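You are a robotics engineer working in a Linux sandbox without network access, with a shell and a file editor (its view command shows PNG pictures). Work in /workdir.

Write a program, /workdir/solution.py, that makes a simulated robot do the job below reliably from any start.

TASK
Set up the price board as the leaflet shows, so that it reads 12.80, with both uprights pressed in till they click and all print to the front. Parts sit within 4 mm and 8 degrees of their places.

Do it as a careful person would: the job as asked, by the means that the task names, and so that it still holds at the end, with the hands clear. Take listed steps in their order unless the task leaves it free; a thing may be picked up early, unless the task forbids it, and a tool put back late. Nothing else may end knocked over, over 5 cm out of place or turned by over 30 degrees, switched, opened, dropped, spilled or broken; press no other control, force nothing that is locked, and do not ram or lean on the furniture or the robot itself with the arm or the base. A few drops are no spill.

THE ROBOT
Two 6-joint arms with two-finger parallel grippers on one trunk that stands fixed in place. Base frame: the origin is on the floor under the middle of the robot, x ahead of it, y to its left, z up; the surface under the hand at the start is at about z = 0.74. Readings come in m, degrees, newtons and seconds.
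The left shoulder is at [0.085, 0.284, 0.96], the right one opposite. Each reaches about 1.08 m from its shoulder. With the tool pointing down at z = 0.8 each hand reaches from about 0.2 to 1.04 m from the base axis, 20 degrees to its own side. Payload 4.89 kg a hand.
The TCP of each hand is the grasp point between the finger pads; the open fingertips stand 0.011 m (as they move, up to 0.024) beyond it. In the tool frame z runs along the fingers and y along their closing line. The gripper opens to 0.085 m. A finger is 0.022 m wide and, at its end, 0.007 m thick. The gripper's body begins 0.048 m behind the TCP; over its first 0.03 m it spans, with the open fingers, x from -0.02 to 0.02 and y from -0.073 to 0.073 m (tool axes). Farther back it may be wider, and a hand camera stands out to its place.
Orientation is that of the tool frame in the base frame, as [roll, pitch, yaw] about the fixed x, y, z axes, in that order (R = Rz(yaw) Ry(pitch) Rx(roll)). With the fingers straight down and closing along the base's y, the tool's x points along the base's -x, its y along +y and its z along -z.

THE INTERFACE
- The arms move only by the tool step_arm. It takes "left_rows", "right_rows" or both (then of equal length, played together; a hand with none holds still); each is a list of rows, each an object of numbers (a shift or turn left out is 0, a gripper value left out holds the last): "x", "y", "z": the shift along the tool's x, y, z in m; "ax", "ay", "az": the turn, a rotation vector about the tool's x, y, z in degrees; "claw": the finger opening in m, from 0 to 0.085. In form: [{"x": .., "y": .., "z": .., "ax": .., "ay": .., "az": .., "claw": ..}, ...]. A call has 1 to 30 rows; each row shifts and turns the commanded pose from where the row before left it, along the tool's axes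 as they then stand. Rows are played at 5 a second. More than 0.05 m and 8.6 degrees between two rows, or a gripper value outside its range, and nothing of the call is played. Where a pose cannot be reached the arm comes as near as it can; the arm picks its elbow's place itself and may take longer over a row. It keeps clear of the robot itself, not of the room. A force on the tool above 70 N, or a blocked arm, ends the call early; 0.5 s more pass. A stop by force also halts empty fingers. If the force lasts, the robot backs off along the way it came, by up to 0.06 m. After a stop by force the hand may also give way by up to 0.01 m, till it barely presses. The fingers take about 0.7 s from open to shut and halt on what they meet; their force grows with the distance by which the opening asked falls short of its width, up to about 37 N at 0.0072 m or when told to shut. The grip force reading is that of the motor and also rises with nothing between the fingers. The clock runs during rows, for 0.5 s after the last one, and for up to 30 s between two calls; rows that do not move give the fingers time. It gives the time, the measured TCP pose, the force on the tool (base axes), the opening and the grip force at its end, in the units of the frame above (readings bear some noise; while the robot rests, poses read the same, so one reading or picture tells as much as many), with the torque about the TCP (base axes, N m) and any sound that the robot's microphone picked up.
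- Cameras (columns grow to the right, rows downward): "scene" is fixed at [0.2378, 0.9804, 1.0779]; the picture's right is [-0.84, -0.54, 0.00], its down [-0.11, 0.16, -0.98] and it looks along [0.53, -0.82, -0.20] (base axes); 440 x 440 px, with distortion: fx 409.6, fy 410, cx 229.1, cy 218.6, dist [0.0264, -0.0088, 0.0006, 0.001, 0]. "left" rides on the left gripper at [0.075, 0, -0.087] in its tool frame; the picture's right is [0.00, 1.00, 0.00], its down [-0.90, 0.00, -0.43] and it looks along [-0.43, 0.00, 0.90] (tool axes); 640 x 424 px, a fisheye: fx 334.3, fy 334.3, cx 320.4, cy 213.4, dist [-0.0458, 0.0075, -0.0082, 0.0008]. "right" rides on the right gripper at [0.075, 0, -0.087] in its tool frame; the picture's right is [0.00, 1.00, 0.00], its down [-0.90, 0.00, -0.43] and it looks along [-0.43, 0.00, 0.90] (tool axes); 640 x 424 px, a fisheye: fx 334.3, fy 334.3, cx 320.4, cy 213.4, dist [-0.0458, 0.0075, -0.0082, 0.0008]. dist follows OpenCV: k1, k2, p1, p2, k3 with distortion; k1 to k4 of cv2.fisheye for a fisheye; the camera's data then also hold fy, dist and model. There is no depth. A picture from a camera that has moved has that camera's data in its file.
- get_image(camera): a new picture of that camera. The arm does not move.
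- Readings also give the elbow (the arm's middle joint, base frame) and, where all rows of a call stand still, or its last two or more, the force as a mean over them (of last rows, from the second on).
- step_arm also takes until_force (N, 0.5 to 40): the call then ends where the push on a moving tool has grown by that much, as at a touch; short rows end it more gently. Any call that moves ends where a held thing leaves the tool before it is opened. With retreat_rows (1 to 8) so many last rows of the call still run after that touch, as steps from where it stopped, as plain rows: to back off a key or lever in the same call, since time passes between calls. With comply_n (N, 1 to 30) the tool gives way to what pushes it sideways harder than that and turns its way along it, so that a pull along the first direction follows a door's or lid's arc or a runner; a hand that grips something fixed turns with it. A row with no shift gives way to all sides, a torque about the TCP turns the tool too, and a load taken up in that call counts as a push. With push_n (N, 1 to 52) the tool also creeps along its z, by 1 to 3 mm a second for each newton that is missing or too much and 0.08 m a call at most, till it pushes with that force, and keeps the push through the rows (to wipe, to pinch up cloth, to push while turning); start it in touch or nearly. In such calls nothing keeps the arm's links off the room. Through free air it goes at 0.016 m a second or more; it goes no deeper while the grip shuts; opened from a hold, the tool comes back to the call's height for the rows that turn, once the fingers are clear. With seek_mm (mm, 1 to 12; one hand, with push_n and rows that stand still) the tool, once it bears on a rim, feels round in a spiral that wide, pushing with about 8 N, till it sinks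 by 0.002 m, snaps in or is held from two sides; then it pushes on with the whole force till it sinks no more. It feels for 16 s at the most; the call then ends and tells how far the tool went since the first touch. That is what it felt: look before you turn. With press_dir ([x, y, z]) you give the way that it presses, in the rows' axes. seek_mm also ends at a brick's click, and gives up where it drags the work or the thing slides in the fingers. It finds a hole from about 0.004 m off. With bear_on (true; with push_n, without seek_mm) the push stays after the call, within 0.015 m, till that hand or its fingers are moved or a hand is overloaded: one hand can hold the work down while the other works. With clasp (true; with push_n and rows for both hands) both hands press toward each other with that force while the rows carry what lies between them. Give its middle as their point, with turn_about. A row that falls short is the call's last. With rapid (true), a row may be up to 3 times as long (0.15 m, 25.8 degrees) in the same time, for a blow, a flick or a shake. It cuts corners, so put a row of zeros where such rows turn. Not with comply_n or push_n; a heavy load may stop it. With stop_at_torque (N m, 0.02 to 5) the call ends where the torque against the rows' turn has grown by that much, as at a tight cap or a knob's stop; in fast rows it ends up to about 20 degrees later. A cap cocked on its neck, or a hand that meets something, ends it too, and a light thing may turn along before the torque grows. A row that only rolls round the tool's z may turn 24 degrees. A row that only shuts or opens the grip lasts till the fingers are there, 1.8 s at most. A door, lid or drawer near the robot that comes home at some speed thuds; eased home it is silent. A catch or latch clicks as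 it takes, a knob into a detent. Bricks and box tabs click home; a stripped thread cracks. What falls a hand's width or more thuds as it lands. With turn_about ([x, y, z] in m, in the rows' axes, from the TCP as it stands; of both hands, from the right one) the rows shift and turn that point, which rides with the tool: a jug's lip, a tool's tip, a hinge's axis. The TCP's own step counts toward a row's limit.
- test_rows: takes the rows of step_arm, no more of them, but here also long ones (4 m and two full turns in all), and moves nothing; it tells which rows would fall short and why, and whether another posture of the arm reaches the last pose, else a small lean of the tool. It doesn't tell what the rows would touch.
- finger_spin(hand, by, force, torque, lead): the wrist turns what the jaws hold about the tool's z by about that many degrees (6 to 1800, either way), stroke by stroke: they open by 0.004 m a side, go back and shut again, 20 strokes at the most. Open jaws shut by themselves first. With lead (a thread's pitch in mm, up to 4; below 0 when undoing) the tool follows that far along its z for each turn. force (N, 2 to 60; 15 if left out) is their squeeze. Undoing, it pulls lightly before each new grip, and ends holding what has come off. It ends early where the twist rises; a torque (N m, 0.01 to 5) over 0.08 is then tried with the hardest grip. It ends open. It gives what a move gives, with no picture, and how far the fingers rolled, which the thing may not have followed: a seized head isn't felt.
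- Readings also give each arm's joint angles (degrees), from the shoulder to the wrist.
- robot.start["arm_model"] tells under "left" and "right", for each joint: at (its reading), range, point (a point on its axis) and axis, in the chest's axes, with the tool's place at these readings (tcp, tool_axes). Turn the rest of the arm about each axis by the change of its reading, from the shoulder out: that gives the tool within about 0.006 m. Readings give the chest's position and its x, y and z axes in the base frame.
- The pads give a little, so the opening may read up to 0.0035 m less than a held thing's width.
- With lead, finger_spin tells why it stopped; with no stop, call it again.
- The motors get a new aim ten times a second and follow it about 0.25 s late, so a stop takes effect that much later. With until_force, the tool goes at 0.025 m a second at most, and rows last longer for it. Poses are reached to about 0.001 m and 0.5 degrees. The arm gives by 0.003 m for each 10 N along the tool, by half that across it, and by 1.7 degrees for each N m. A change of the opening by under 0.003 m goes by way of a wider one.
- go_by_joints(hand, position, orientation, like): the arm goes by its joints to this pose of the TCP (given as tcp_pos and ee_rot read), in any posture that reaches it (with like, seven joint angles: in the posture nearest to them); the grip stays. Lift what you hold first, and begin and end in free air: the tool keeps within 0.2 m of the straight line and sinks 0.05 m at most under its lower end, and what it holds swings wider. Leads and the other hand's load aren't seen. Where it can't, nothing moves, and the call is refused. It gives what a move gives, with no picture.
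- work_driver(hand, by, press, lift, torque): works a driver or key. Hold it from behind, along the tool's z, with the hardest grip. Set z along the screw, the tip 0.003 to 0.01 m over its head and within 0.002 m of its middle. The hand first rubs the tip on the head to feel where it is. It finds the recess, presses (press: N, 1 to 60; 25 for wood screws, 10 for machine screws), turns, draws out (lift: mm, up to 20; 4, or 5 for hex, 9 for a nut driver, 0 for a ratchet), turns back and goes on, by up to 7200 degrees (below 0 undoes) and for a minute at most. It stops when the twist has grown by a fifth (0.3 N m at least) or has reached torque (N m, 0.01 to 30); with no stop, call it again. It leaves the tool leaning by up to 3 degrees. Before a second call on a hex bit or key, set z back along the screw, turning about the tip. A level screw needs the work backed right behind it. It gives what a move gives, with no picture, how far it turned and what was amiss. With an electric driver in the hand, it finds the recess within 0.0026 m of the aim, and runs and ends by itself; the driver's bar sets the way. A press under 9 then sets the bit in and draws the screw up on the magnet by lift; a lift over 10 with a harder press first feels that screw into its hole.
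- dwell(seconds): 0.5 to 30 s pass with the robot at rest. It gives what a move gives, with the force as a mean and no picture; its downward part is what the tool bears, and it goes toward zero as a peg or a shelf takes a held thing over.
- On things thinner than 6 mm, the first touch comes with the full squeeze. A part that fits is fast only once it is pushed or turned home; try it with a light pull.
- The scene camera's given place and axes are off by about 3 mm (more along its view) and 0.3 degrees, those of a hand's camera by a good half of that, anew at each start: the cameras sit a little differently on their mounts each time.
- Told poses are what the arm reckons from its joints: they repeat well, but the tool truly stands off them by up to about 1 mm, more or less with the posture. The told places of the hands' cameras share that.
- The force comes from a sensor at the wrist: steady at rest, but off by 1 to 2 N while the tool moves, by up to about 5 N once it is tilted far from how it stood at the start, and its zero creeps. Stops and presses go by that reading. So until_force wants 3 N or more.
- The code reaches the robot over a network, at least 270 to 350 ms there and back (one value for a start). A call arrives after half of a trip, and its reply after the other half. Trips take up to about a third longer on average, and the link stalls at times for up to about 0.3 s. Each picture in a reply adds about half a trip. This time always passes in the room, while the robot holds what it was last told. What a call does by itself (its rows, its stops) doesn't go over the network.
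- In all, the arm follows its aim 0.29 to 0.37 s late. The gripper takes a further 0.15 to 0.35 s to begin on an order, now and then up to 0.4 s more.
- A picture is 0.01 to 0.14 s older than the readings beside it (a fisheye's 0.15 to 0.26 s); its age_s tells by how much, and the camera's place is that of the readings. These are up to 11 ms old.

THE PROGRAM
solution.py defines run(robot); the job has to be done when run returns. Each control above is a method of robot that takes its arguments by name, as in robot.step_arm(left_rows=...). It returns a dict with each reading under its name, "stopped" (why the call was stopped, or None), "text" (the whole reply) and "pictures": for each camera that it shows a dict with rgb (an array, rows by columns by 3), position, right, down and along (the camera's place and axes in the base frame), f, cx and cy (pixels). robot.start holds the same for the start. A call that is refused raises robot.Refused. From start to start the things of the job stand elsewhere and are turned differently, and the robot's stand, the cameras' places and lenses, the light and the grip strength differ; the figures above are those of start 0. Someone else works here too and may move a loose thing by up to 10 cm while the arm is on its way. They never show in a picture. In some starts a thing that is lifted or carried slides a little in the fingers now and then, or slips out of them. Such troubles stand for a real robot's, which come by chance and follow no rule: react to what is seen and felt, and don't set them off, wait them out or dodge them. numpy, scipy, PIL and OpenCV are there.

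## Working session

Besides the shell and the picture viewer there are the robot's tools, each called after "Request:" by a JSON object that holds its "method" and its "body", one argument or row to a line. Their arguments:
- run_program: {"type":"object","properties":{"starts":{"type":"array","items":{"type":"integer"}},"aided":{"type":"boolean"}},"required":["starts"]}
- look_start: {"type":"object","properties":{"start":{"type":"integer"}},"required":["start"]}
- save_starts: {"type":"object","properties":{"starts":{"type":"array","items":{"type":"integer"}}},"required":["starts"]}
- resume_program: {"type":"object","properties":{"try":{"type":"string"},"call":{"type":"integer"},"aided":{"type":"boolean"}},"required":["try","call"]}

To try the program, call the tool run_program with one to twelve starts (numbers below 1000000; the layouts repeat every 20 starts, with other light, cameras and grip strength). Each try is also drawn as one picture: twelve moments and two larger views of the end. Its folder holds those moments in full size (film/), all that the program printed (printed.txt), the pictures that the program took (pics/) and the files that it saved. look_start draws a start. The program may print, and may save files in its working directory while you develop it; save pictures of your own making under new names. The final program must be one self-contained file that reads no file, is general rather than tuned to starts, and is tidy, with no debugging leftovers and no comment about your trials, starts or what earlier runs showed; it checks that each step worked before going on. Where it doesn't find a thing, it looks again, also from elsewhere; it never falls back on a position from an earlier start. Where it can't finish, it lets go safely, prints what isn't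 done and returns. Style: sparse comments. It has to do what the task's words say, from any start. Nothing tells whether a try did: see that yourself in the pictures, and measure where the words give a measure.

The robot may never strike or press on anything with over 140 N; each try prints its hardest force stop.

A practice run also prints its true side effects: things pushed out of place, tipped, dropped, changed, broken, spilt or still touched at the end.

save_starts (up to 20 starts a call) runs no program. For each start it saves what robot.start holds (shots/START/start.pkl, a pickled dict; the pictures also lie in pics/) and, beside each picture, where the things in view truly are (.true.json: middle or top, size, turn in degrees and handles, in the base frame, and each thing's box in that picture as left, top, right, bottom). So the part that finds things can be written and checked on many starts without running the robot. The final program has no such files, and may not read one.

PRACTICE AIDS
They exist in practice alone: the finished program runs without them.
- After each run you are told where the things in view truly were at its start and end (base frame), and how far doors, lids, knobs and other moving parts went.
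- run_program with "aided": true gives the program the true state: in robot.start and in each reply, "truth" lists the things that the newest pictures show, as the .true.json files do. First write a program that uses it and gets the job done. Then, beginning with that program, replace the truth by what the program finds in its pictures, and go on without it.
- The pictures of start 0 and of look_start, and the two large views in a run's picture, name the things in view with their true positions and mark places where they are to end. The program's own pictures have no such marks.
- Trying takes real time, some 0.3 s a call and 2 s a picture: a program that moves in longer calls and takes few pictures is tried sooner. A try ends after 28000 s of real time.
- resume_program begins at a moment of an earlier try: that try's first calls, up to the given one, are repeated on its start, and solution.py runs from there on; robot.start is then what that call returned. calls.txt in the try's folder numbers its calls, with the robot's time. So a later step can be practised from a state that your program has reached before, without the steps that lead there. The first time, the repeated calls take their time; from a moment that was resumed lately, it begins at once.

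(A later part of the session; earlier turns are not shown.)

```bash
cd /workdir && cat src/a_geom.py src/b_shapes.py src/c_vision.py
```

```text
"""Sets up the price board: tiles 1 2 8 0 and unit, two uprights, two panels, top rail, star."""
import contextlib
import copy
import dataclasses
import functools
import itertools

import cv2
import numpy as np
from scipy.ndimage import gaussian_filter1d
from scipy.optimize import linear_sum_assignment
from scipy.spatial.distance import cdist
from scipy.spatial.transform import Rotation

MM = 0.001
DEG = np.pi / 180
UP = np.array([0.0, 0.0, 1.0])


# ---------------------------------------------------------------- poses (4 x 4 matrices)

def shift(x=0.0, y=0.0, z=0.0):
    T = np.eye(4)
    T[:3, 3] = x, y, z
    return T


def at(x=0.0, y=0.0, z=0.0):
    return shift(x * MM, y * MM, z * MM)


def turn(x=0.0, y=0.0, z=0.0):
    T = np.eye(4)
    T[:3, :3] = Rotation.from_euler('xyz', [x, y, z], degrees=True).as_matrix()
    return T


def twist(v):
    T = shift(*v[:3])
    T[:3, :3] = Rotation.from_rotvec(v[3:]).as_matrix()
    return T


def untwist(T):
    return np.r_[T[:3, 3], Rotation.from_matrix(T[:3, :3]).as_rotvec()]


def inv(T):
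    return np.linalg.inv(T)


def apply(T, points):
    return np.asarray(points, float) @ T[:3, :3].T + T[:3, 3]


def dot(a, b):
    return (a * b).sum(-1)


def yaw_of(T):
    return np.arctan2(T[1, 0], T[0, 0]) / DEG


def wrap(angle, period=360.0):
    return (angle + period / 2) % period - period / 2


def planar(x, y, yaw, z):
    return shift(x, y, z) @ turn(z=yaw)


def flat(T):
    return np.array([T[0, 3], T[1, 3], yaw_of(T)])


def apart(A, B):
    d = untwist(inv(A) @ B)
    return np.linalg.norm(d[:3]), np.linalg.norm(d[3:]) / DEG


def lattice(*axes):
    return list(itertools.product(*axes))


DOWN = turn(y=180)


# ---------------------------------------------------------------- shapes (mm; x to the right, y to the back, z up)

REDDER, YELLOWER, BLUER, ORANGER = (0.9, -0.6, -0.3), (0.45, 0.35, -0.8), (-0.8, 0.0, 0.8), (0.8, -0.2, -0.6)
DARKER, LIGHTER, ANY = (-0.33,) * 3, (0.33,) * 3, (0, 0, 0)
FAR = 0.06


class Shape:
    """Boxes that hide things, and edges to fit. An edge's tint is how its inner side differs from the outer;
    on an edge between two faces it holds only where one of them is turned away."""

    def __init__(self):
        self.boxes = np.zeros((0, 2, 3))
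        self.edges = np.zeros((0, 2, 3))
        self.faces = np.zeros((0, 2, 3))
        self.inward = np.zeros((0, 3))
        self.tints = np.zeros((0, 3))

    def edge(self, a, b, inward=(0, 0, 0), tint=ANY, faces=((0, 0, 0),) * 2):
        self.edges = np.r_[self.edges, [np.array([a, b]) * MM]]
        self.faces = np.r_[self.faces, [faces]]
        self.inward = np.r_[self.inward, [inward]]
        self.tints = np.r_[self.tints, [tint]]
        return self

    def rect(self, xs, ys, z, tint=ANY):
        for x, side in zip(sorted(xs), (1, -1)):
            self.edge((x, ys[0], z), (x, ys[1], z), (side, 0, 0), tint)
        for y, side in zip(sorted(ys), (1, -1)):
            self.edge((xs[0], y, z), (xs[1], y, z), (0, side, 0), tint)
        return self

    def solid(self, xs, ys, zs):
        self.boxes = np.r_[self.boxes, [np.sort(np.array([xs, ys, zs]), axis=1).T * MM]]
        return self

    def box(self, xs, ys, zs, tint=ANY, foot=True, top=True):
        ends = np.sort(np.array([xs, ys, zs], float), axis=1)
        for axis, i, j in itertools.product(range(3), (0, 1), (0, 1)):
            u, v = (axis + 1) % 3, (axis + 2) % 3
            points = np.zeros((2, 3))
            points[:, axis], points[:, u], points[:, v] = ends[axis], ends[u, i], ends[v, j]
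            faces = np.eye(3)[[u, v]] * [[2 * i - 1], [2 * j - 1]]
            if (foot or faces[:, 2].min() >= 0) and (top or faces[:, 2].max() <= 0):
                self.edge(*points, -faces.sum(0), tint, faces)
        return self.solid(xs, ys, zs)

    def add(self, other, offset):
        self.boxes = np.r_[self.boxes, other.boxes + np.multiply(offset, MM)]
        self.edges = np.r_[self.edges, other.edges + np.multiply(offset, MM)]
        for name in ('faces', 'inward', 'tints'):
            setattr(self, name, np.r_[getattr(self, name), getattr(other, name)])
        return self

    def distance(self, points):
        """Each point's distance from the nearest box, below 0 inside."""
        over = np.maximum(self.boxes[:, 0] - points[..., None, :], points[..., None, :] - self.boxes[:, 1])
        return (np.linalg.norm(np.maximum(over, 0), axis=-1) + np.minimum(over.max(-1), 0)).min(-1)

    def nearest(self, points):
        """The least distance of any of the points, FAR at most."""
        points = points[np.all((points > self.bounds[0] - FAR) & (points < self.bounds[1] + FAR), axis=1)]
        return self.distance(points).min(initial=FAR)

    def skin(self):
        """Points all over the boxes, closer together on the small ones."""
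        found = [np.unique(self.edges.reshape(-1, 3), axis=0)]
        for low, high in self.boxes:
            spacing = np.clip(np.median(high - low) / 4, 0.006, 0.02)
            points = np.array(lattice(*[np.linspace(a, b, 2 + int((b - a) / spacing)) for a, b in zip(low, high)]))
            found.append(points[((points == low) | (points == high)).any(1)])
        return np.vstack(found)

    def bounds(self):
        points = np.vstack([self.boxes.reshape(-1, 3), self.edges.reshape(-1, 3)])
        return np.array([points.min(0), points.max(0)])

    @property
    def middle(self):
        return self.bounds.mean(0)

    @property
    def size(self):
        return self.bounds[1] - self.bounds[0]

    def patches(self, size):
        """Middles, outward normals and areas of patches that cover the boxes."""
        found = []
        for box, axis, side in itertools.product(self.boxes, range(3), (0, 1)):
            counts = np.where(np.arange(3) == axis, 1, np.ceil((box[1] - box[0]) / size)).astype(int)
            steps = (box[1] - box[0]) / counts
            middles = box[0] + (np.array(list(np.ndindex(*counts))) + 0.5) * steps
            middles[:, axis] = box[side, axis]
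            found += [(*m, *np.eye(3)[axis] * (2 * side - 1), steps.prod() / steps[axis]) for m in middles]
        found = np.array(found)
        return found[:, :3], found[:, 3:6], found[:, 6]

    def hides(self, eye, points):
        if not len(self.boxes) or not len(points):
            return np.zeros(len(points), bool)
        way = points - eye
        way[np.abs(way) < 1e-9] = 1e-9
        t = (self.boxes + np.array([[0.02], [-0.02]]) * MM - eye) / way[:, None, None, :]
        enter, leave = t.min(2).max(2), t.max(2).min(2)
        return ((enter < leave) & (enter < 1) & (leave > 0)).any(1)


def gap(A, a, B, b):
    """The distance between the shapes a and b at the poses A and B, FAR at most."""
    T = inv(B) @ A
    if np.linalg.norm(apply(T, a.middle) - b.middle) > (np.linalg.norm(a.size) + np.linalg.norm(b.size)) / 2 + FAR:
        return FAR
    least = b.nearest(apply(T, a.skin))
    return least if least == FAR else min(least, a.nearest(apply(inv(T), b.skin)))


def span(middle, size):
    return middle - size / 2, middle + size / 2


def tip_depth(width):
    """How far the fingertips stand beyond the TCP."""
    return np.sqrt(0.057 ** 2 - (width / 2 - 0.006) ** 2) - 0.0327


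def sag(tool, pose, shape):
    """How far a held part could slide down and still be in the fingers."""
    return np.clip(apply(pose, shape.skin)[:, 2].max() - apply(tool, (0, 0, 0.024))[2], 0, 0.11)


@functools.lru_cache(None)
def gripper_shape(width):
    half, tip = width / MM / 2, tip_depth(width) / MM
    s = Shape().solid((-39, 39), (-44, 44), (-250, -72)).solid((-22, 22), (-74, 74), (-80, -47))
    s.solid((58, 95), (-20, 20), (-125, -92))
    for side in (-1, 1):
        s.solid((-11.5, 11.5), (side * half, side * (half + 9)), (tip - 22, tip + 0.5))
        s.solid((-11.5, 11.5), (side * half, side * (half + 15)), (tip - 45, tip - 12))
        s.solid((-20, 20), (side * (half * 0.6 + 1), side * (half + 36)), (-50, tip - 36))
    return s


def open_fingers_shape():
    s = Shape()
    for k in (-1, 1):
        s.edge((10.6, k * 44.45, -26.6), (10.6, k * 44.45, 10.1), (0, k, 0), LIGHTER)
        s.edge((10.6, k * 49.7, -26.6), (10.6, k * 49.7, -2), (0, -k, 0), LIGHTER)
        s.edge((10.6, k * 44.45, -26.6), (10.6, k * 49.7, -26.6), (0, 0, 1), LIGHTER)
        s.edge((10.6, k * 42.6, 10.1), (10.6, k * 49.7, 10.1), (0, 0, -1), DARKER)
        s.edge((10.6, k * 42.6, 10.1), (-10.6, k * 42.6, 10.1), (0, 0, -1), DARKER)
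        s.edge((-10.6, k * 42.6, 10.1), (-10.6, k * 42.6, -26.6), (0, k, 0), DARKER)
    return s


PLATE_TOP, STRIP_Y, STRIP_TOP = 14, -40, 34
SLOTS = (-98.2, -52.1, 4.1, 50.2, 98.2)
SOCKET_X, SOCKET_Y, SOCKET_TOP, GROOVE_FOOT = 112.2, 35.4, 42, 68
RACK_PLACES = [(x, y) for y in (-110.3, -20.3, 69.7) for x in (-66, 0, 66)]


def base_shape():
    s = Shape().solid(span(0, 266), span(0, 126), (0, PLATE_TOP - 0.5)).rect(span(0, 270), span(0, 129.8), 11.5, DARKER)
    s.box(span(0, 250.5), span(STRIP_Y, 18.2), (PLATE_TOP, STRIP_TOP), REDDER)
    s.box(span(-24, 9.1), span(STRIP_Y, 4.1), (STRIP_TOP, 48), YELLOWER, foot=False)
    for x in SLOTS:
        s.rect(span(x, 43.6), span(STRIP_Y, 7), STRIP_TOP, DARKER)
    for x in (-SOCKET_X, SOCKET_X):
        s.box(span(x, 36), span(SOCKET_Y, 30), (PLATE_TOP, SOCKET_TOP), foot=False)
        s.rect(span(x, 24.6), span(SOCKET_Y, 18.3), SOCKET_TOP, DARKER)
    return s


def plate_shape(width, height, tint):
    return Shape().box(span(0, width), span(0, 4), (0, height), tint)


def upright_shape():
    s = Shape().box(span(0, 20), span(0, 14), (2, 198), top=False)
    for k in (-1, 1):
        s.edge((-8.7, 6.7 * k, 199), (8.7, 6.7 * k, 199), faces=((0, k, 0), (0, 0, 1)))
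        for y in (-2.3, 2.3):
            s.edge((10 * k, y, GROOVE_FOOT), (10 * k, y, 188), (0, -y, 0), DARKER, ((k, 0, 0), (-k, 0, 0)))
    return s


def rail_shape():
    return Shape().box(span(0, 256), span(0, 24), (0, 22)).rect(span(0, 28.6), span(0, 6.5), 22, DARKER)


def star_shape():
    s = Shape().box(span(0, 24), span(0, 3), (0, 24), ORANGER, top=False)
    s.solid(span(0, 48), span(0, 3), (30, 82)).solid(span(0, 69), span(0, 3), span(56, 4))
    rim = [np.array([r * np.cos(k * np.pi / 14), 0, r * np.sin(k * np.pi / 14)])
           for k, r in zip(range(-4, 19), itertools.cycle((35.5, 30)))]
    for a, b in zip(rim, rim[1:]):
        inward = np.cross((0, -1, 0), b - a)
        s.edge(a + (0, 0, 56), b + (0, 0, 56), inward / np.linalg.norm(inward), ORANGER)
    return s


def figure_rack_shape():
    s = Shape().rect(span(0, 220), span(0, 280), 8).solid(span(0, 216), span(0, 276), (0, 6))
    for x, y in RACK_PLACES[1::3]:
        s.box(span(x, 188), span(y, 17), (8, 24), foot=False)
    return s


def frame_rack_shape():
    s = Shape().rect(span(0, 280), span(0, 290), 8, BLUER).solid(span(0, 276), span(0, 286), (0, 7))
    s.box(span(0, 160), span(107, 32), (8, 34), foot=False)
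    for x, y in itertools.product((-70, 70), (-45, 30)):
        s.solid(span(x, 22), span(y, 16), (8, 22))
    return s


def leaflet_zone():
    """Where the leaflet may stand, from the figure rack."""
    s = Shape()
    for step in range(4):
        s.solid(span(0, 460), (200 + 35 * step, 450), (80 * step, 80 * step + 70))
    return s


def arc(x, z, radius_x, radius_z, first=0, last=360):
    return [(x + radius_x * np.cos(a), z + radius_z * np.sin(a)) for a in np.linspace(first, last, 24) * DEG]


STROKES = {'0': [arc(0, 42, 11, 17.5)],
           '1': [[(-7, 52), (3, 59), (3, 25)]],
           '2': [arc(0, 50, 10, 9.5, 165, -30) + [(-10, 26), (11, 26)]],
           '4': [[(6, 25), (6, 59), (-11, 35), (13, 35)]],
           '7': [[(-11, 58), (11, 58), (-3, 25)]],
           '8': [arc(0, 51, 9.5, 8.5), arc(0, 34.5, 11, 10)]}

BASE, FIGURE_RACK, FRAME_RACK, LEAFLET_ZONE = base_shape(), figure_rack_shape(), frame_rack_shape(), leaflet_zone()
TILE, UNIT = plate_shape(40, 66, YELLOWER), plate_shape(40, 66, ANY)
NAME_PANEL, OFFER_PANEL = plate_shape(214, 74, ANY), plate_shape(214, 40, REDDER)
UPRIGHT, RAIL, STAR = upright_shape(), rail_shape(), star_shape()



@dataclasses.dataclass
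class Mark:
    """Print or a recess that tells which way a part is turned: points on a face, and their log colours.
    A shiny groove has no colours of its own; it shows by not being plain."""
    points: np.ndarray
    normal: np.ndarray
    shades: np.ndarray = None


def face_points(middle, size):
    return np.array(lattice(*[np.linspace(*span(m, s), 1 + int(s / 1.2)) for m, s in zip(middle, size)])) * MM


def recess(middle, size, patch_middle, patch_size, normal):
    """A dark hollow, looked for in a patch that lies well inside the face."""
    points = face_points(patch_middle, patch_size)
    inside = np.all(np.abs(points / MM - middle) <= np.divide(size, 2) + 0.01, axis=1)
    return Mark(points, normal, np.outer(inside, [-0.3] * 3))


MARKS = {UPRIGHT: [Mark(face_points((10 * k, 0, 162), (0, 8.5, 48)), np.array((k, 0, 0))) for k in (-1, 1)],
         RAIL: [recess((0, 0, 22), (28.6, 6.5, 0), (0, 0, 22), (42, 14, 0), UP)]
         + [recess((SOCKET_X * k, 0, 0), (22, 16, 0), (104 * k, 0, 0), (30, 10, 0), -UP) for k in (-1, 1)]}


def turnings(shape):
    """The ways in which a part may be turned with the same outline."""
    ways = {UPRIGHT: [turn(), turn(x=180)], RAIL: [turn(x=a) for a in (0, 90, 180, 270)], STAR: [turn(), turn(z=180)]}
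    return [shift(*shape.middle) @ way @ shift(*-shape.middle)
            for way in ways.get(shape, [turn(), turn(x=180), turn(y=180), turn(z=180)])]

# ---------------------------------------------------------------- pictures and edge fitting

class View:
    """A picture with its camera. `screens` are (pose, shape) pairs that hide what lies behind them."""

    def __init__(self, picture, pose=None, screens=()):
        self.rgb = picture['rgb'].astype(np.float32)
        self.focal = np.array([picture['f'], picture.get('fy', picture['f'])])
        self.centre = np.array([picture['cx'], picture['cy']])
        self.dist = np.asarray(picture.get('dist', np.zeros(5)), float)
        self.fisheye = picture.get('model') == 'fisheye'
        self.pose = camera_pose(picture) if pose is None else pose
        self.screens = list(screens)

    def project(self, points, pose=None):
        q = apply(inv(self.pose if pose is None else pose), points)
        r = np.hypot(q[..., 0], q[..., 1]) + 1e-12
        angle = np.arctan2(r, q[..., 2])
        k = self.dist
        if self.fisheye:
            a = np.minimum(angle, 1.3) ** 2
            rho = angle * (1 + a * (k[0] + a * (k[1] + a * (k[2] + a * k[3]))))
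        else:
            t = np.tan(np.minimum(angle, 1.0))
            rho = t * (1 + t * t * (k[0] + t * t * k[1]))
        return self.centre + self.focal * q[..., :2] * (rho / r)[..., None]

    def inside(self, uv, margin=4):
        h, w = self.rgb.shape[:2]
        ok = (uv[..., 0] > margin) & (uv[..., 0] < w - margin) & (uv[..., 1] > margin) & (uv[..., 1] < h - margin)
        return ok & (np.linalg.norm((uv - self.centre) / self.focal, axis=-1) < 0.94)

    def rays(self, uv):
        """Unit directions (base frame) of these pixels."""
        angles = np.linspace(0, 1.25 if self.fisheye else 0.95, 400)
        radii = self.project(np.c_[np.sin(angles), 0 * angles, np.cos(angles)], np.eye(4))[:, 0] - self.centre[0]
        d = (uv - self.centre) / self.focal
        r = np.linalg.norm(d, axis=-1, keepdims=True) + 1e-9
        angle = np.interp(r, radii / self.focal[0], angles)
        return np.concatenate([d / r * np.sin(angle), np.cos(angle)], -1) @ self.pose[:3, :3].T

    def sample(self, uv, image=None):
        image = self.rgb if image is None else image
        flat = uv.reshape(-1, 2).astype(np.float32)
        grid = np.pad(flat, ((0, -len(flat) % 512), (0, 0))).reshape(-1, 512, 2)
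        out = cv2.remap(image, grid, None, cv2.INTER_CUBIC, borderMode=cv2.BORDER_REPLICATE)
        return out.reshape((-1,) + image.shape[2:])[:len(flat)].reshape(uv.shape[:-1] + image.shape[2:])

    def clear(self, points, others=()):
        """Which points are in the picture with nothing known in front of them."""
        ok = self.inside(self.project(points))
        for pose, shape in self.screens + list(others):
            ok[ok] = ~shape.hides(apply(inv(pose), self.pose[:3, 3]), apply(inv(pose), points[ok]))
        return ok


def camera_pose(picture):
    T = shift(*picture['position'])
    T[:3, :3] = Rotation.from_matrix(np.array([picture[k] for k in ('right', 'down', 'along')]).T).as_matrix()
    return T


class Body:
    """A shape at a pose, free by `play` (mm and degrees, along and about the axes of `pivot`)."""

    def __init__(self, shape, pose, play=(0,) * 6, pivot=np.eye(4), reach=8):
        self.shape, self.pose, self.pivot, self.reach = shape, pose, pivot, reach
        self.play = np.array(play, float) * np.repeat([MM, DEG], 3)
        self.match = 0.0
        self.seen = 0

    def moved(self, v):
        return self.pose @ self.pivot @ twist(v) @ inv(self.pivot)


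class Trace:
    """Short pieces of a body's edges in one view, with the picture's contrast across each piece."""
    STEP = 0.5

    def __init__(self, view, body, others, reach):
        self.view, self.body = view, body
        shape = body.shape
        ends = apply(body.pose, shape.edges)
        pixels = np.linalg.norm(np.diff(view.project(ends), axis=1)[:, 0], axis=1)
        count = np.where(pixels > 6, np.clip(np.round(pixels / 12), 1, 30), 0).astype(int)
        self.edge = np.repeat(np.arange(len(ends)), count)
        index = np.arange(len(self.edge)) - np.repeat(np.cumsum(count) - count, count)
        trim = np.minimum(2.0 / np.maximum(pixels, 1), 0.3)[self.edge, None]
        along = trim + (1 - 2 * trim) * (index[:, None] + np.linspace(0.1, 0.9, 5)) / count[self.edge, None]
        a, b = shape.edges[self.edge, 0, None], shape.edges[self.edge, 1, None]
        local = a + (b - a) * along[..., None]
        world = apply(body.pose, local)
        ok = view.clear(world[:, ::2].reshape(-1, 3), others).reshape(-1, 3).all(1)
        self.edge, self.along, self.local = self.edge[ok], along[ok, 2], local[ok, 2]
        self.size = len(self.edge)
        if not self.size:
            return
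        uv = view.project(world[ok])
        tangent = uv[:, -1] - uv[:, 0]
        self.normal = tangent[:, ::-1] * [-1, 1] / np.linalg.norm(tangent, axis=1, keepdims=True)
        self.uv = uv[:, 2]
        self.offsets = np.arange(-reach - 3, reach + 3.01, self.STEP)
        across = self.offsets[:, None] * self.normal[:, None, None, :]
        profile = view.sample(uv[:, :, None, :] + across).mean(1)
        slope = gaussian_filter1d(profile, 0.7 / self.STEP, axis=1, order=1, mode='nearest') / self.STEP
        level = 25 + gaussian_filter1d(profile.mean(2), 12 / self.STEP, axis=1, mode='nearest')
        to_eye = apply(inv(body.pose), view.pose[:3, 3]) - self.local
        crease = (np.einsum('mfc,mc->mf', shape.faces[self.edge], to_eye) > 0).all(1)
        tint = shape.tints[self.edge] * ~crease[:, None]
        inward = view.project(apply(body.pose, self.local + 0.3 * MM * shape.inward[self.edge])) - self.uv
        signed = np.einsum('mtc,mc->mt', slope, tint) * np.sign((inward * self.normal).sum(1))[:, None]
        grey = slope.mean(2, keepdims=True)
        plain = np.linalg.norm(grey + 1.5 * (slope - grey), axis=2) / np.sqrt(3)
        self.contrast = np.where(tint.any(1)[:, None], np.maximum(signed, 0), plain) / level
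        self.worth = self.contrast / (self.contrast + 0.04)
        self.expected = np.zeros(self.size)

    def score(self, moves):
        """Mean worth of the pieces for each row of pixel moves along their normals."""
        i = np.clip(np.round((moves - self.offsets[0]) / self.STEP).astype(int), 0, len(self.offsets) - 1)
        return self.worth[np.arange(self.size), i].mean(-1)

    def align(self, reach, swing):
        """Best slide and turn of the whole outline in the picture."""
        steps = np.arange(-reach, reach + 0.01, 1.0)
        arm = self.uv - self.uv.mean(0)
        spin = arm[:, 0] * self.normal[:, 1] - arm[:, 1] * self.normal[:, 0]
        spin /= max(np.abs(spin).max(), 1.0)
        grid = np.array(list(itertools.product(steps, steps, np.arange(-swing, swing + 0.01, 1.0))))
        moves = grid @ np.c_[self.normal, spin].T
        self.expected = moves[np.argmax(self.score(moves) - 0.03 * (grid ** 2).sum(1) / max(reach, 1) ** 2)]

    def peaks(self, width):
        """The edge nearest to where each piece is expected, and its weight."""
        c = self.contrast
        top = np.zeros_like(c, bool)
        top[:, 1:-1] = (c[:, 1:-1] > c[:, :-2]) & (c[:, 1:-1] >= c[:, 2:])
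        merit = top * self.worth * np.exp(-0.5 * ((self.offsets - self.expected[:, None]) / width) ** 2)
        i = np.clip(merit.argmax(1), 1, len(self.offsets) - 2)
        m = np.arange(self.size)
        left, mid, right = c[m, i - 1], c[m, i], c[m, i + 1]
        fine = np.clip(0.5 * (right - left) / np.maximum(2 * mid - left - right, 1e-9), -0.5, 0.5)
        weight = np.where((merit[m, i] > 0.03) & (mid > 0.012), self.worth[m, i], 0.0)
        return self.offsets[i] + fine * self.STEP, weight


def fit(views, bodies, camera_play=(0.0, 0.0), rounds=2):
    """Moves bodies and cameras, each within its play, till the bodies' edges lie on those in the pictures."""
    items = list(bodies) + list(views)
    play = np.concatenate([b.play for b in bodies] + [np.repeat(np.multiply(camera_play, [MM, DEG]), 3)] * len(views))
    prior = np.diag(np.ones(len(play)))
    total = np.zeros(len(play))
    normal = prior
    for lap in range(rounds):
        solids = [(b.pose, b.shape) for b in bodies]
        traces = [Trace(v, b, solids, 2 * b.reach if lap == 0 else 3)
                  for v in views for b in bodies if len(b.shape.edges)]
        traces = [t for t in traces if t.size >= 3]
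        if not traces:
            break
        blocks = []
        for t in traces:
            if lap == 0:
                t.align(t.body.reach, t.body.reach // 2 if t.body.play[3:].max() > 0.5 * DEG else 0)
            J = np.zeros((t.size, len(play)))
            world = apply(t.body.pose, t.local)
            for k, e in enumerate(np.eye(6) * 1e-5):
                J[:, 6 * items.index(t.body) + k] = \
                    ((t.view.project(apply(t.body.moved(e), t.local)) - t.uv) * t.normal).sum(1)
                J[:, 6 * items.index(t.view) + k] = \
                    ((t.view.project(world, t.view.pose @ twist(e)) - t.uv) * t.normal).sum(1)
            blocks.append(J * play / 1e-5)
        J = np.vstack(blocks)
        for width in (2.0, 1.5, 1.0, 0.8) if lap == 0 else (1.2, 0.9, 0.7):
            found, weight = map(np.concatenate, zip(*[t.peaks(width) for t in traces]))
            miss = found - np.concatenate([t.expected for t in traces])
            for _ in range(3):
                w = weight / (1 + (miss / (0.6 * width)) ** 2) / 0.7 ** 2
                normal = J.T @ (J * w[:, None]) + prior
                x = np.linalg.solve(normal, J.T @ (w * found) - total)
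                miss = found - J @ x
            for t, block in zip(traces, blocks):
                t.expected = block @ x
        total += x
        good = np.split((np.abs(miss) < 1.0) & (weight > 0.3), np.cumsum([t.size for t in traces])[:-1])
        for b in bodies:
            own = np.concatenate([g for t, g in zip(traces, good) if t.body is b] + [np.zeros(0, bool)])
            b.seen, b.match = int(own.sum()), own.sum() / max(len(own), 1)
        for item, v in zip(items, (x * play).reshape(-1, 6)):
            item.pose = item.moved(v) if isinstance(item, Body) else item.pose @ twist(v)
    spread = np.sqrt(np.diag(np.linalg.inv(normal))) * play
    for b, s in zip(bodies, spread.reshape(-1, 6)):
        b.spread = s / np.repeat([MM, DEG], 3)
```

```bash
cd /workdir && cat src/d_search.py src/d_wide.py src/e_robot.py
```

```text
# ---------------------------------------------------------------- finding things by their colours

CELL = 0.004
TABLE_AREA = (0.32, 1.32), (-0.8, 0.8)


def ramp(value, zero, one):
    return np.clip((value - zero) / (one - zero), 0, 1)


def colour_maps(view, table):
    """For each colour a map from -1 (absent) to 1, measured against the table's colour; 0 behind the hands."""
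    if hasattr(view, 'maps'):
        return view.maps
    h, w = view.rgb.shape[:2]
    coarse = np.stack(np.meshgrid(np.arange(1.5, w, 4), np.arange(1.5, h, 4)), -1)
    rays = view.rays(coarse).reshape(-1, 3)
    spots = view.pose[:3, 3] + rays * np.clip((table - view.pose[2, 3]) / np.minimum(rays[:, 2:], -1e-3), 0, 2)
    free = view.clear(spots).reshape(coarse.shape[:2])
    log = np.log(cv2.GaussianBlur(view.rgb, (0, 0), 0.7) + 8)
    ground = log[2::4, 2::4][free & ((spots[:, 0] > 0.5) & (spots[:, 0] < 1.15)).reshape(free.shape)]
    if len(ground) < 100:
        ground = log[2::4, 2::4].reshape(-1, 3)
    casts = np.ptp(ground - np.median(ground - ground.mean(1, keepdims=True), axis=0), axis=1)
    ground = ground[casts <= max(np.percentile(casts, 30), 0.2)]
    ground = ground[ground[:, 1] >= np.percentile(ground[:, 1], 90) - 0.35]
    r, g, b = np.moveaxis(log - np.median(ground, axis=0), -1, 0)
    light = (r + g + b) / 3
    grey = ramp(np.maximum(np.abs(r - g), np.abs(r - b)), 0.42, 0.28)
    maps = dict(red=ramp(r - g, 0.5, 0.75) * ramp(g - b, 0.45, 0.3),
                orange=ramp(r - g, 0.4, 0.6) * ramp(g - b, 0.3, 0.45),
                yellow=ramp(g - b, 0.18, 0.42) * ramp(r - g, 0.55, 0.4),
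                blue=ramp(b - r, 0.25, 0.45),
                dark=ramp(light, -0.4, -0.65) * grey,
                pale=ramp(light, -0.6, -0.4) * grey)
    free = cv2.erode(cv2.resize(free.astype(np.uint8), (w, h), interpolation=cv2.INTER_NEAREST), np.ones((7, 7)))
    view.maps = {name: ((2 * m - 1) * free).astype(np.float32) for name, m in maps.items()}
    view.free = free.astype(np.float32)
    return view.maps


def colour_at(views, table, colour, points):
    """The colour map's mean over the views at these points; 0 where none of them sees."""
    total, count = np.zeros(points.shape[:-1], np.float32), np.zeros(points.shape[:-1], np.float32)
    for view in views:
        layer = colour_maps(view, table)[colour]
        uv = view.project(points)
        u, v = np.moveaxis(np.clip(np.round(uv), 0, np.array(layer.shape[::-1]) - 1).astype(int), -1, 0)
        seen = view.inside(uv)
        total += layer[v, u] * seen
        count += view.free[v, u] * seen
    return total / np.maximum(count, 1)


def search(views, table, pattern, yaws, near=None, radius=0.15, count=1):
    """The best (score, pose) pairs for a pattern: a list of (colour, weight, height, points), in mm."""
    area = TABLE_AREA if near is None else [span(c, 2 * radius + 0.4) for c in near[:2]]
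    xs, ys = (np.arange(*limits, CELL) for limits in area)
    grid = np.stack(np.meshgrid(xs, ys, [table], indexing='ij'), -1)[:, :, 0]
    layers = {key: np.pad(colour_at(views, table, key[0], grid + UP * key[1] * MM), 60)
              for key in {(colour, height) for colour, _, height, _ in pattern}}
    scores = np.zeros((len(yaws), len(xs), len(ys)), np.float32)
    for score, yaw in zip(scores, yaws):
        for colour, weight, height, points in pattern:
            cells = np.round(np.array(points) * MM @ turn(z=yaw)[:2, :2].T / CELL).astype(int) + 60
            part = sum(layers[colour, height][i:i + len(xs), j:j + len(ys)] for i, j in cells)
            score += part * (weight / len(points))
    scores /= sum(abs(part[1]) for part in pattern)
    if near is not None:
        scores[:, np.linalg.norm(grid[..., :2] - near[:2], axis=-1) > radius] = -1
    found = []
    for _ in range(count):
        k, i, j = np.unravel_index(scores.argmax(), scores.shape)
        k0, i0, j0 = max(k - 3, 0), max(i - 6, 0), max(j - 6, 0)
        peak = np.maximum(scores[k0:k + 4, i0:i + 7, j0:j + 7] - scores[k, i, j] + 0.03, 0)
        dk, di, dj = np.tensordot(np.indices(peak.shape), peak, 3) / peak.sum()
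        yaw = yaws[k0] + dk * (yaws[1] - yaws[0])
        found.append((float(scores[k, i, j]), planar(xs[i0] + di * CELL, ys[j0] + dj * CELL, yaw, table)))
        scores[:, max(i - 15, 0):i + 16, max(j - 15, 0):j + 16] = -1
    return found


def frame_points(half_x, half_y):
    t = np.linspace(-0.95, 0.95, 9)
    return lattice(t * half_x, (-half_y, half_y)) + lattice((-half_x, half_x), t * half_y)


BASE_PATTERN = [('red', 3, 30, lattice(np.linspace(-120, 120, 15), (-45, -35))),
                ('red', -1, 30, lattice(np.linspace(-110, 110, 7), (-70, -12))),
                ('red', -0.5, 30, lattice((-138, 138), (-44, -36))),
                ('dark', 2, 12, lattice(np.linspace(-126, 126, 9), (0, 30, 57))),
                ('dark', -1, 12, frame_points(147, 77))]
FRAME_RACK_PATTERN = [('blue', 2, 8, frame_points(134, 139)), ('blue', -2, 8, frame_points(148, 153)),
                      ('blue', 1, 8, lattice(np.linspace(-100, 100, 5), (-75, -15, 70)))]
FIGURE_RACK_PATTERN = [('yellow', 1, z, [(x + dx, y) for x, y in RACK_PLACES[:6] for dx in (-16, 16)])
                       for z in (30, 45, 60, 73)]
FIGURE_RACK_PATTERN += [('yellow', -0.5, 73, [(x + dx, y + 16) for x, y in RACK_PLACES[:6] for dx in (-12, 12)]),
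                        ('orange', 0.7, 45, lattice((-12, 12), (70,))), ('orange', 0.3, 90, lattice((-8, 8), (70,)))]
RAIL_PATTERN = [('dark', 3, 24, lattice(np.linspace(-122, 122, 15), (-7, 7))),
                ('dark', -2, 24, lattice(np.linspace(-120, 120, 9), (-34, 34))),
                ('dark', -0.6, 24, lattice((-144, 144), (-4, 4)))]



# ---------------------------------------------------------------- wide searches for a part that has slid or fallen

def depth_map(view, solids):
    """The distance to the nearest of the (pose, shape) solids at each pixel; infinite where there is none."""
    h, w = view.rgb.shape[:2]
    rays = view.rays(np.stack(np.meshgrid(np.arange(0.5, w, 2), np.arange(0.5, h, 2)), -1)).reshape(-1, 3)
    depth = np.full(len(rays), np.inf, np.float32)
    for pose, shape in solids:
        eye, local = apply(inv(pose), view.pose[:3, 3]), rays @ pose[:3, :3] + 1e-12
        for box in shape.boxes - eye:
            middle, radius = box.mean(0), np.linalg.norm(box[1] - box[0]) / 2
            limit = middle @ middle - radius ** 2
            near = np.flatnonzero(local @ middle > (np.sqrt(limit) if limit > 0 else -np.inf))
            t = box[:, None] / local[near]
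            enter, leave = t.min(0).max(1), t.max(0).min(1)
            hit = (enter < leave) & (enter > 0)
            depth[near[hit]] = np.minimum(depth[near[hit]], enter[hit])
    return cv2.resize(depth.reshape(h // 2, w // 2), (w, h), interpolation=cv2.INTER_NEAREST)


class Probe:
    """A view with the distance to what is known at each pixel."""

    def __init__(self, view, solids):
        self.view, self.eye = view, view.pose[:3, 3]
        self.depth = depth_map(view, view.screens + list(solids))

    def pixels(self, points, slack=0.004):
        """Row and column of each point, and whether it can be seen."""
        uv = self.view.project(points)
        u, v = np.moveaxis(np.clip(np.round(uv), 0, np.array(self.depth.shape[::-1]) - 1).astype(int), -1, 0)
        return uv, (v, u), self.view.inside(uv) & (np.linalg.norm(points - self.eye, axis=-1) < self.depth[v, u] + slack)


def carry(poses, vectors, w=1):
    """Points (w = 1) or directions (w = 0) as they lie at each of the poses."""
    return vectors @ poses[:, :3, :3].transpose(0, 2, 1) + w * poses[:, None, :3, 3]


def random_turns(count, rng):
    poses = np.tile(np.eye(4), (count, 1, 1))
    poses[:, :3, :3] = Rotation.from_quat(rng.normal(size=(count, 4))).as_matrix()
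    return poses


def scatter(poses, spread, pivot, rng):
    """Each pose shifted and turned about the pivot at random (mm and degrees)."""
    v = rng.normal(size=(len(poses), 6)) * spread * np.repeat([MM, DEG], 3)
    moves = np.tile(np.eye(4), (len(poses), 1, 1))
    moves[:, :3, :3], moves[:, :3, 3] = Rotation.from_rotvec(v[:, 3:]).as_matrix(), v[:, :3]
    return poses @ shift(*pivot) @ moves @ shift(*-pivot)


def climb(score, poses, spread, pivot, keep=40, laps=10, tries=20):
    """The best poses climb the score by shrinking random steps. Returns scores and poses, best first."""
    rng = np.random.default_rng(0)
    scores = np.concatenate([score(poses[i:i + 1000]) for i in range(0, len(poses), 1000)])
    for lap in range(laps):
        order = np.argsort(-scores)[:keep if lap < laps // 2 else max(keep // 3, 1)]
        scores, poses = scores[order], poses[order]
        trials = scatter(np.repeat(poses, tries, axis=0), np.multiply(spread, 0.8 ** lap), pivot, rng)
        results = score(trials).reshape(-1, tries)
        best = results.argmax(1) + tries * np.arange(len(poses))
        better = results.max(1) > scores
        scores[better], poses[better] = results.max(1)[better], trials[best][better]
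    order = np.argsort(-scores)
    return scores[order], poses[order]


def edge_scorer(probes, shape, blur=1.4):
    """A function that rates poses by how much of the shape's outline lies on edges in the pictures."""
    lengths = np.linalg.norm(shape.edges[:, 1] - shape.edges[:, 0], axis=1)
    counts = np.clip(np.round(lengths / 0.006), 1, 10).astype(int)
    edge = np.repeat(np.arange(len(counts)), counts)
    along = np.concatenate([(np.arange(n) + 0.5) / n for n in counts])[:, None]
    ways = (shape.edges[:, 1] - shape.edges[:, 0])[edge]
    points, steps = shape.edges[edge, 0] + along * ways, ways / counts[edge, None]
    inwards, firsts, slopes = 0.3 * MM * shape.inward[edge], np.cumsum(counts) - counts, []
    for probe in probes:
        smooth = cv2.GaussianBlur(probe.view.rgb, (0, 0), blur)
        level = 25 + cv2.GaussianBlur(smooth.mean(2), (0, 0), 8)
        slopes.append(np.stack(np.gradient(smooth, axis=(1, 0)), -1) / level[..., None, None])

    def score(poses):
        world, total = carry(poses, points), np.zeros(len(poses))
        for probe, slope in zip(probes, slopes):
            uv, index, seen = probe.pixels(world)
            to_eye = np.einsum('nji,nj->ni', poses[:, :3, :3], probe.eye - poses[:, :3, 3])[:, None] - points
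            facing = np.einsum('mfc,nmc->nmf', shape.faces[edge], to_eye)
            way, inward = (probe.view.project(world + carry(poses, v, 0)) - uv for v in (0.1 * steps, inwards))
            length = np.linalg.norm(way, axis=-1) + 1e-9
            way /= length[..., None]
            normal = way[..., ::-1] * [-1, 1]
            normal *= np.sign((normal * inward).sum(-1) + 1e-12)[..., None]
            across, lengthwise = (np.einsum('nmcd,nmd->nmc', slope[index], v) for v in (normal, way))
            tinted = shape.tints[edge].any(1) & ~(facing > 0).all(-1)
            contrast = np.where(tinted, (across * shape.tints[edge]).sum(-1), np.abs(across).mean(-1))
            contrast = np.maximum(contrast - 1.5 * np.abs(lengthwise).mean(-1), 0)
            weight = 10 * length * (seen & (facing >= 0).any(-1))
            shown, worth = (np.add.reduceat(v, firsts, axis=1) for v in (weight, weight * contrast / (contrast + 0.02)))
            total += (np.sqrt(shown) * (worth / (shown + 1e-9) - 0.4)).sum(1)
        return total
    return score


def slide_search(probes, shape, pose, grip):
    """The pose of a held part that may have slid and turned between the pads; `grip` is the tool in its frame."""
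    rng = np.random.default_rng(0)
    score, tool = edge_scorer(probes, shape), pose @ grip
    drops = np.linspace(0, sag(tool, pose, shape), 800)
    down = tool[:3, :3] @ (-tool[2, :3] * (1, 0, 1))
    starts = np.vstack([tool[None], scatter(np.array([shift(*down * drop) @ tool for drop in drops]), (3, 0, 3, 0, 3, 0), np.zeros(3), rng),
                        scatter(np.tile(tool, (2200, 1, 1)), (14, 0, 16, 0, 14, 0), np.zeros(3), rng)])
    scores, tools = climb(lambda poses: score(poses @ inv(grip)), starts, (4, 0.4, 4, 0, 3, 0), np.zeros(3), keep=24)
    return tools[0] @ inv(grip)


def covered(view, pose, shape):
    """1 at the pixels on and next to the shape at this pose, else 0."""
    return cv2.dilate(np.isfinite(depth_map(view, [(pose, shape)])).astype(np.float32), np.ones((7, 7)))


def change_map(probe, before, table, vacated):
    """From -1 where a picture is as before to 1 where it has changed; 0 where the part or its shadow was before."""
    view, (pose, shape) = probe.view, vacated
    h, w = view.rgb.shape[:2]
    rays = view.rays(np.stack(np.meshgrid(np.arange(w), np.arange(h)), -1))
    depth = np.minimum(probe.depth, np.clip((table - probe.eye[2]) / np.minimum(rays[..., 2], -1e-3), 0, 2))
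    spots = probe.eye + rays * depth[..., None]
    old = before.sample(before.project(spots))
    new, old = (np.log(cv2.GaussianBlur(np.maximum(image, 0), (0, 0), 1.0) + 15) for image in (view.rgb, old))
    new -= np.median((new - old)[::4, ::4], axis=(0, 1))
    square = np.ones((3, 3))
    step = np.maximum(new - cv2.dilate(old, square), 0) - np.maximum(cv2.erode(old, square) - new, 0)
    light, grey = step.mean(2), ramp(np.ptp(step, axis=2), 0.14, 0.07)
    shadow = grey * ramp(light, -0.8, -0.6) * (light < 0)
    lifted = ramp(np.ptp(step, axis=2) - 0.4 * light, 0.1, 0.04) * (light > 0) * (shape.distance(apply(inv(pose), spots)) < 0.07)
    changed = ramp(np.abs(step).max(2), 0.025, 0.11) * (1 - 0.35 * shadow - 0.5 * lifted)
    return ((2 * changed - 1) * (1 - covered(view, pose, shape))).astype(np.float32)


def region_scorer(probes, changes, shape):
    """A function that rates poses by how much of the shape falls on what has changed: about 1 for each view."""
    points, normals, areas = shape.patches(max(0.008, shape.size.max() / 18))
    areas = areas / np.prod(np.sort(shape.size)[1:]) * 0.5 ** 2

    def score(poses):
        world, ways, total = carry(poses, points), carry(poses, normals, 0), np.zeros(len(poses))
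        for probe, change in zip(probes, changes):
            _, index, seen = probe.pixels(world)
            to_eye = probe.eye - world
            cover = areas * np.maximum((ways * to_eye).sum(-1), 0) / np.linalg.norm(to_eye, axis=-1) ** 3
            total += (cover * seen * change[index]).sum(1)
        return total
    return score


def fallen_poses(probes, changes, shape, table, allowed, rng, count=6000):
    """Random poses of the shape, most of them lying flat, at spots that have changed in several views."""
    spots = [np.zeros((0, 3))]
    smooth = [cv2.blur(change, (5, 5)) for change in changes]
    for probe, change in zip(probes, smooth):
        pixels = np.argwhere(change > 0.1)[:, ::-1]
        if len(pixels):
            rays = probe.view.rays(rng.choice(pixels, 6000))
            heights = np.minimum(rng.exponential(rng.choice((0.015, 0.1), len(rays))), 0.3)
            spots.append(probe.eye + rays * ((table + heights - probe.eye[2]) / np.minimum(rays[:, 2], -0.1))[:, None])
    spots = np.vstack(spots)
    spots = spots[allowed(spots)]
    if not len(spots):
        return np.zeros((0, 4, 4))
    votes = sum(change[index] * seen for change, (_, index, seen) in zip(smooth, (p.pixels(spots) for p in probes)))
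    spots = spots[np.argsort(-votes)[:1500]]
    sides = [T for T in Rotation.create_group('O').as_matrix() if np.abs(T[2]) @ shape.size < 0.03]
    lying = Rotation.from_rotvec(np.outer(rng.uniform(0, 2 * np.pi, count), UP)).as_matrix() @ rng.choice(sides, count)
    poses = random_turns(count, rng)
    poses[::2, :3, :3] = lying[::2]
    inner = shape.middle + shape.size * rng.uniform(-0.4, 0.4, (count, 3))
    poses[:, :3, 3] = rng.choice(spots, count) - np.einsum('nij,nj->ni', poses[:, :3, :3], inner)
    return poses


def support_scorer(solids, shape, table):
    """A function that gives, for poses of the shape, minus the mm by which it floats or sinks into something."""
    points = shape.skin[np.linspace(0, len(shape.skin) - 1, 60).astype(int)]
    points = np.vstack([points] + [lattice(*box.T) for box in shape.boxes])

    def score(poses):
        world = carry(poses, points)
        least = world[..., 2].min(1) - table
        for pose, solid in solids:
            least = np.minimum(least, solid.distance(apply(inv(pose), world)).min(1))
        return -np.maximum(np.abs(least / MM - 0.5) - 1, 0)
    return score


def shades(view, points):
    """The log colours at these points, smoothed over about a millimetre."""
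    blur = 1.2 * MM * view.focal[0] / np.linalg.norm(points.reshape(-1, 3).mean(0) - view.pose[:3, 3])
    return np.log(np.maximum(view.sample(view.project(points), cv2.GaussianBlur(view.rgb, (0, 0), blur)), 0) + 15)


def likeness(mark, view, pose):
    """How well the picture shows the mark on a part at this pose, up to 1; None if that face can't be seen."""
    to_eye = apply(inv(pose), view.pose[:3, 3]) - mark.points.mean(0)
    seen = view.clear(apply(pose, mark.points))
    if mark.normal @ to_eye < 0.4 * np.linalg.norm(to_eye) or seen.mean() < 0.5:
        return None
    points, size = mark.points[seen], np.ptp(mark.points, axis=0)
    waves = np.array(lattice(*[np.arange(1 + int(s / 0.01)) / max(s, MM) for s in size]))
    shading = np.cos(np.pi * waves * (points - mark.points.min(0))[:, None]).prod(2)
    detail = np.linalg.pinv(shading, 1e-3)
    slips = np.array(lattice(*[(0,) if k else (-2, -1, 0, 1, 2) for k in mark.normal])) * MM
    found = shades(view, apply(pose, points + slips[:, None]))
    found = found - shading @ (detail @ found)
    if mark.shades is None:
        return 1 - 0.03 / (found.std((1, 2)).min() + 0.03)
    wanted = mark.shades[seen] - shading @ (detail @ mark.shades[seen])
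    spread = wanted.std() * np.hypot(found.std((1, 2)), 0.3 * wanted.std())
    return max(((wanted * found).mean((1, 2)) / (spread + 1e-9)).max(), 0.0)

# ---------------------------------------------------------------- the robot

OPEN = 0.085
UPPER_ARM, FOREARM, ARM_OFFSET, WRIST_LINK, WRIST_TO_TCP = 0.425, 0.392, 0.134, 0.1, 0.242


class Trouble(Exception):
    """A step did not work."""


class Dropped(Trouble):
    """A part has left the fingers."""


class Hand:
    def __init__(self, name, start):
        self.name = name
        self.side = 1 if name == 'left' else -1
        self.read(start)
        self.aim = self.pose
        self.claw = OPEN
        self.holds = 0.0
        self.mount = inv(self.pose) @ camera_pose(start['pictures'][name])
        self.mend = np.eye(4)
        self.mends = []
        model = start['arm_model'][name]
        self.shoulder = np.add(start['chest position'], model['point'][0])
        self.limits = np.delete(np.array(model['range'], float), 2, axis=0) + (4, -4)
        self.limits[2, 0], self.limits[4] = 14, (15, 165)

    def read(self, reply):
        self.pose = shift(*reply[self.name + '_tcp_pos']) @ turn(*reply[self.name + '_ee_rot'])
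        self.force = np.array(reply[self.name + '_contact_force'])
        self.width = reply[self.name + '_width']

    def lag(self):
        """What has to be added to a pose for the arm to get there."""
        return inv(self.pose) @ self.aim

    def rows(self, path):
        steps = [untwist(inv(A) @ B) / np.repeat([1, DEG], 3) for A, B in zip(path, path[1:])]
        return [dict(zip(('x', 'y', 'z', 'ax', 'ay', 'az', 'claw'), map(float, (*step, self.claw)))) for step in steps]

    @contextlib.contextmanager
    def supposing(self, pose):
        saved, self.pose = self.pose, pose
        try:
            yield
        finally:
            self.pose = saved

    def calibrate(self, picture):
        """Corrects the camera's told place by where it sees its own open fingers."""
        view, fingers = View(picture), Body(open_fingers_shape(), self.pose, reach=12)
        fit([view], [fingers], (2.0, 0.25), rounds=3)
        if fingers.match > 0.6:
            self.mends.append(untwist(inv(camera_pose(picture)) @ view.pose))
            self.mend = twist(np.median(self.mends, axis=0))

    def posture(self, tools):
        """The six joint angles at these poses of the tool, and the corners from the elbow to the wrist."""
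        mirror = np.array([1, self.side, 1])
        x, z = tools[..., :3, 0] * mirror, tools[..., :3, 2] * mirror
        wrist = (tools[..., :3, 3] - self.shoulder) * mirror - WRIST_TO_TCP * z
        radius = np.maximum(np.hypot(wrist[..., 0], wrist[..., 1]), ARM_OFFSET)
        heading = np.arctan2(wrist[..., 1], wrist[..., 0]) + np.arcsin(ARM_OFFSET / radius)
        ahead = np.stack([np.cos(heading), np.sin(heading), 0 * heading], -1)
        aside = np.cross(UP, ahead)
        link = np.cross(z, aside)
        link /= np.linalg.norm(link, axis=-1, keepdims=True) + 1e-12
        end = wrist - WRIST_LINK * link
        far, high = dot(end, ahead), end[..., 2]
        stretch = (far ** 2 + high ** 2 - UPPER_ARM ** 2 - FOREARM ** 2) / (2 * UPPER_ARM * FOREARM)
        bend = np.arccos(np.clip(stretch, -1, 1)) - np.maximum(stretch - 1, 0)
        lift = np.arctan2(far, high) - np.arctan2(FOREARM * np.sin(bend), UPPER_ARM + FOREARM * np.cos(bend))
        pitch = (lift + bend + np.arctan2(link[..., 2], dot(link, ahead)) + 76 * DEG) % (2 * np.pi) - 76 * DEG
        swing, roll = np.arccos(np.clip(-dot(z, aside), -1, 1)), np.arctan2(-dot(x, np.cross(link, z)), -dot(x, link))
        elbow = UPPER_ARM * (np.sin(lift)[..., None] * ahead + np.cos(lift)[..., None] * UP)
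        corners = np.stack([elbow, end + ARM_OFFSET * aside, end, wrist], -2) * mirror + self.shoulder
        return np.stack([-heading, lift, bend, pitch, swing, roll], -1) / DEG, corners

    def excess(self, joints):
        return np.maximum(self.limits[:, 0] - joints, joints - self.limits[:, 1]).max(-1)

    def reaches(self, tools):
        """Which of these poses the arm takes without nearing a limit, stretching out or flipping."""
        return self.excess(self.posture(tools)[0]) < 0

    def follow(self, poses, step):
        """The poses on the way from the first of these to the last; None if the arm can't follow them.
        If it starts beyond a limit, it may not get any farther beyond."""
        way = np.array([T for A, B in zip(poses, poses[1:]) for T in between(A, B, step, 15)])
        joints = self.posture(np.vstack([[poses[0]], way]))[0]
        excess = self.excess(joints)
        return list(way) if excess.max() <= max(excess[0], 0) and np.abs(np.diff(joints, axis=0)).max() < 60 else None

    def wrist(self, tool):
        """Points along the forearm and the wrist."""
        corners = self.posture(tool)[1]
        return np.vstack([np.linspace(a, b, n) for a, b, n in zip(corners, corners[1:], (8, 4, 3))])


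def between(A, B, step, spin):
    """Poses on the straight way from A to B, B included."""
    way = B[:3, 3] - A[:3, 3]
    swing = untwist(inv(A) @ B)[3:]
    n = int(max(1, np.ceil(np.linalg.norm(way) / step - 1e-6), np.ceil(np.linalg.norm(swing) / DEG / spin - 1e-6)))
    return [shift(*way * i / n) @ A @ twist(np.r_[0, 0, 0, swing * i / n]) for i in range(1, n + 1)]


class Rig:
    def __init__(self, robot):
        self.robot = robot
        self.left, self.right = self.hands = [Hand(name, robot.start) for name in ('left', 'right')]
        self.reply = robot.start
        self.clicked = False

    def other(self, hand):
        return self.left if hand is self.right else self.right

    def take(self, reply):
        self.reply = reply
        for hand in self.hands:
            hand.read(reply)
        self.clicked |= any('heard' in line and ('snap' in line or 'click' in line) for line in reply['text'].split('\n'))

    def check_holds(self):
        for hand in self.hands:
            if hand.width < 0.5 * hand.holds:
                raise Dropped(f'a part slipped out of the {hand.name} hand')

    def play(self, paths, **options):
        """Plays lists of poses, one for each hand named. Returns why it was stopped, or None."""
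        while any(paths.values()):
            paths = {hand: between(hand.aim, path[0], 0.049, 8.5) + path[1:] if path else [hand.aim]
                     for hand, path in paths.items()}
            length = min(max(map(len, paths.values())), 30)
            played = {hand: ([hand.aim] + path + path[-1:] * length)[:length + 1] for hand, path in paths.items()}
            paths = {hand: path[length:] for hand, path in paths.items()}
            self.take(self.robot.step_arm(**{hand.name + '_rows': hand.rows(path) for hand, path in played.items()}, **options))
            stopped = self.reply['stopped']
            for hand, path in played.items():
                off = apart(path[-1], hand.pose)[0]
                if stopped and "row's line" in stopped:
                    fine = [T for A, B in zip(path, path[1:]) for T in between(A, B, 0.0002, 0.2)]
                    hand.aim = min(fine, key=lambda T: np.linalg.norm((T - hand.pose)[:3] * [0.1, 0.1, 0.1, 1]))
                else:
                    hand.aim = hand.pose if stopped or off > 0.004 + 0.0004 * np.linalg.norm(hand.force) else path[-1]
                stopped = stopped or ('the arm fell short' if off > 0.025 else None)
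            self.check_holds()
            if stopped:
                return stopped
        return None

    def move(self, routes, step=0.045, spin=8.0, settle=2, **options):
        paths = {}
        for hand, route in routes.items():
            legs = [between(A, B, step, spin) + [B] for A, B in zip([hand.aim] + list(route), route)
                    if not np.allclose(A, B)]
            paths[hand] = sum(legs, [])[:-1] + [route[-1]] * (settle if legs else max(settle, 1))
        return self.play(paths, **options)

    def go(self, hand, *route, claw=None, **options):
        if claw is not None:
            hand.claw = claw
        return self.move({hand: route}, **options)

    def grip(self, hand, claw):
        self.go(hand, hand.aim, claw=claw, settle=1)

    def look(self, hand, picture=None):
        picture = picture or self.robot.get_image(camera=hand.name)['pictures'][hand.name]
        if hand.width > 0.084 and len(hand.mends) < 5:
            hand.calibrate(picture)
        screens = [(h.pose, gripper_shape(h.width)) for h in self.hands]
        return View(picture, camera_pose(picture) @ hand.mend, screens)

    def viewpoint(self, hand, eye, target, yaw=0.0):
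        """The tool pose that puts the hand's camera at `eye`, looking at `target`."""
        along = np.subtract(target, eye) / np.linalg.norm(np.subtract(target, eye))
        right = turn(z=yaw)[:3, 1]
        right = right - along * (along @ right)
        right /= np.linalg.norm(right)
        T = shift(*eye)
        T[:3, :3] = np.c_[right, np.cross(along, right), along]
        return T @ inv(hand.mount)
```

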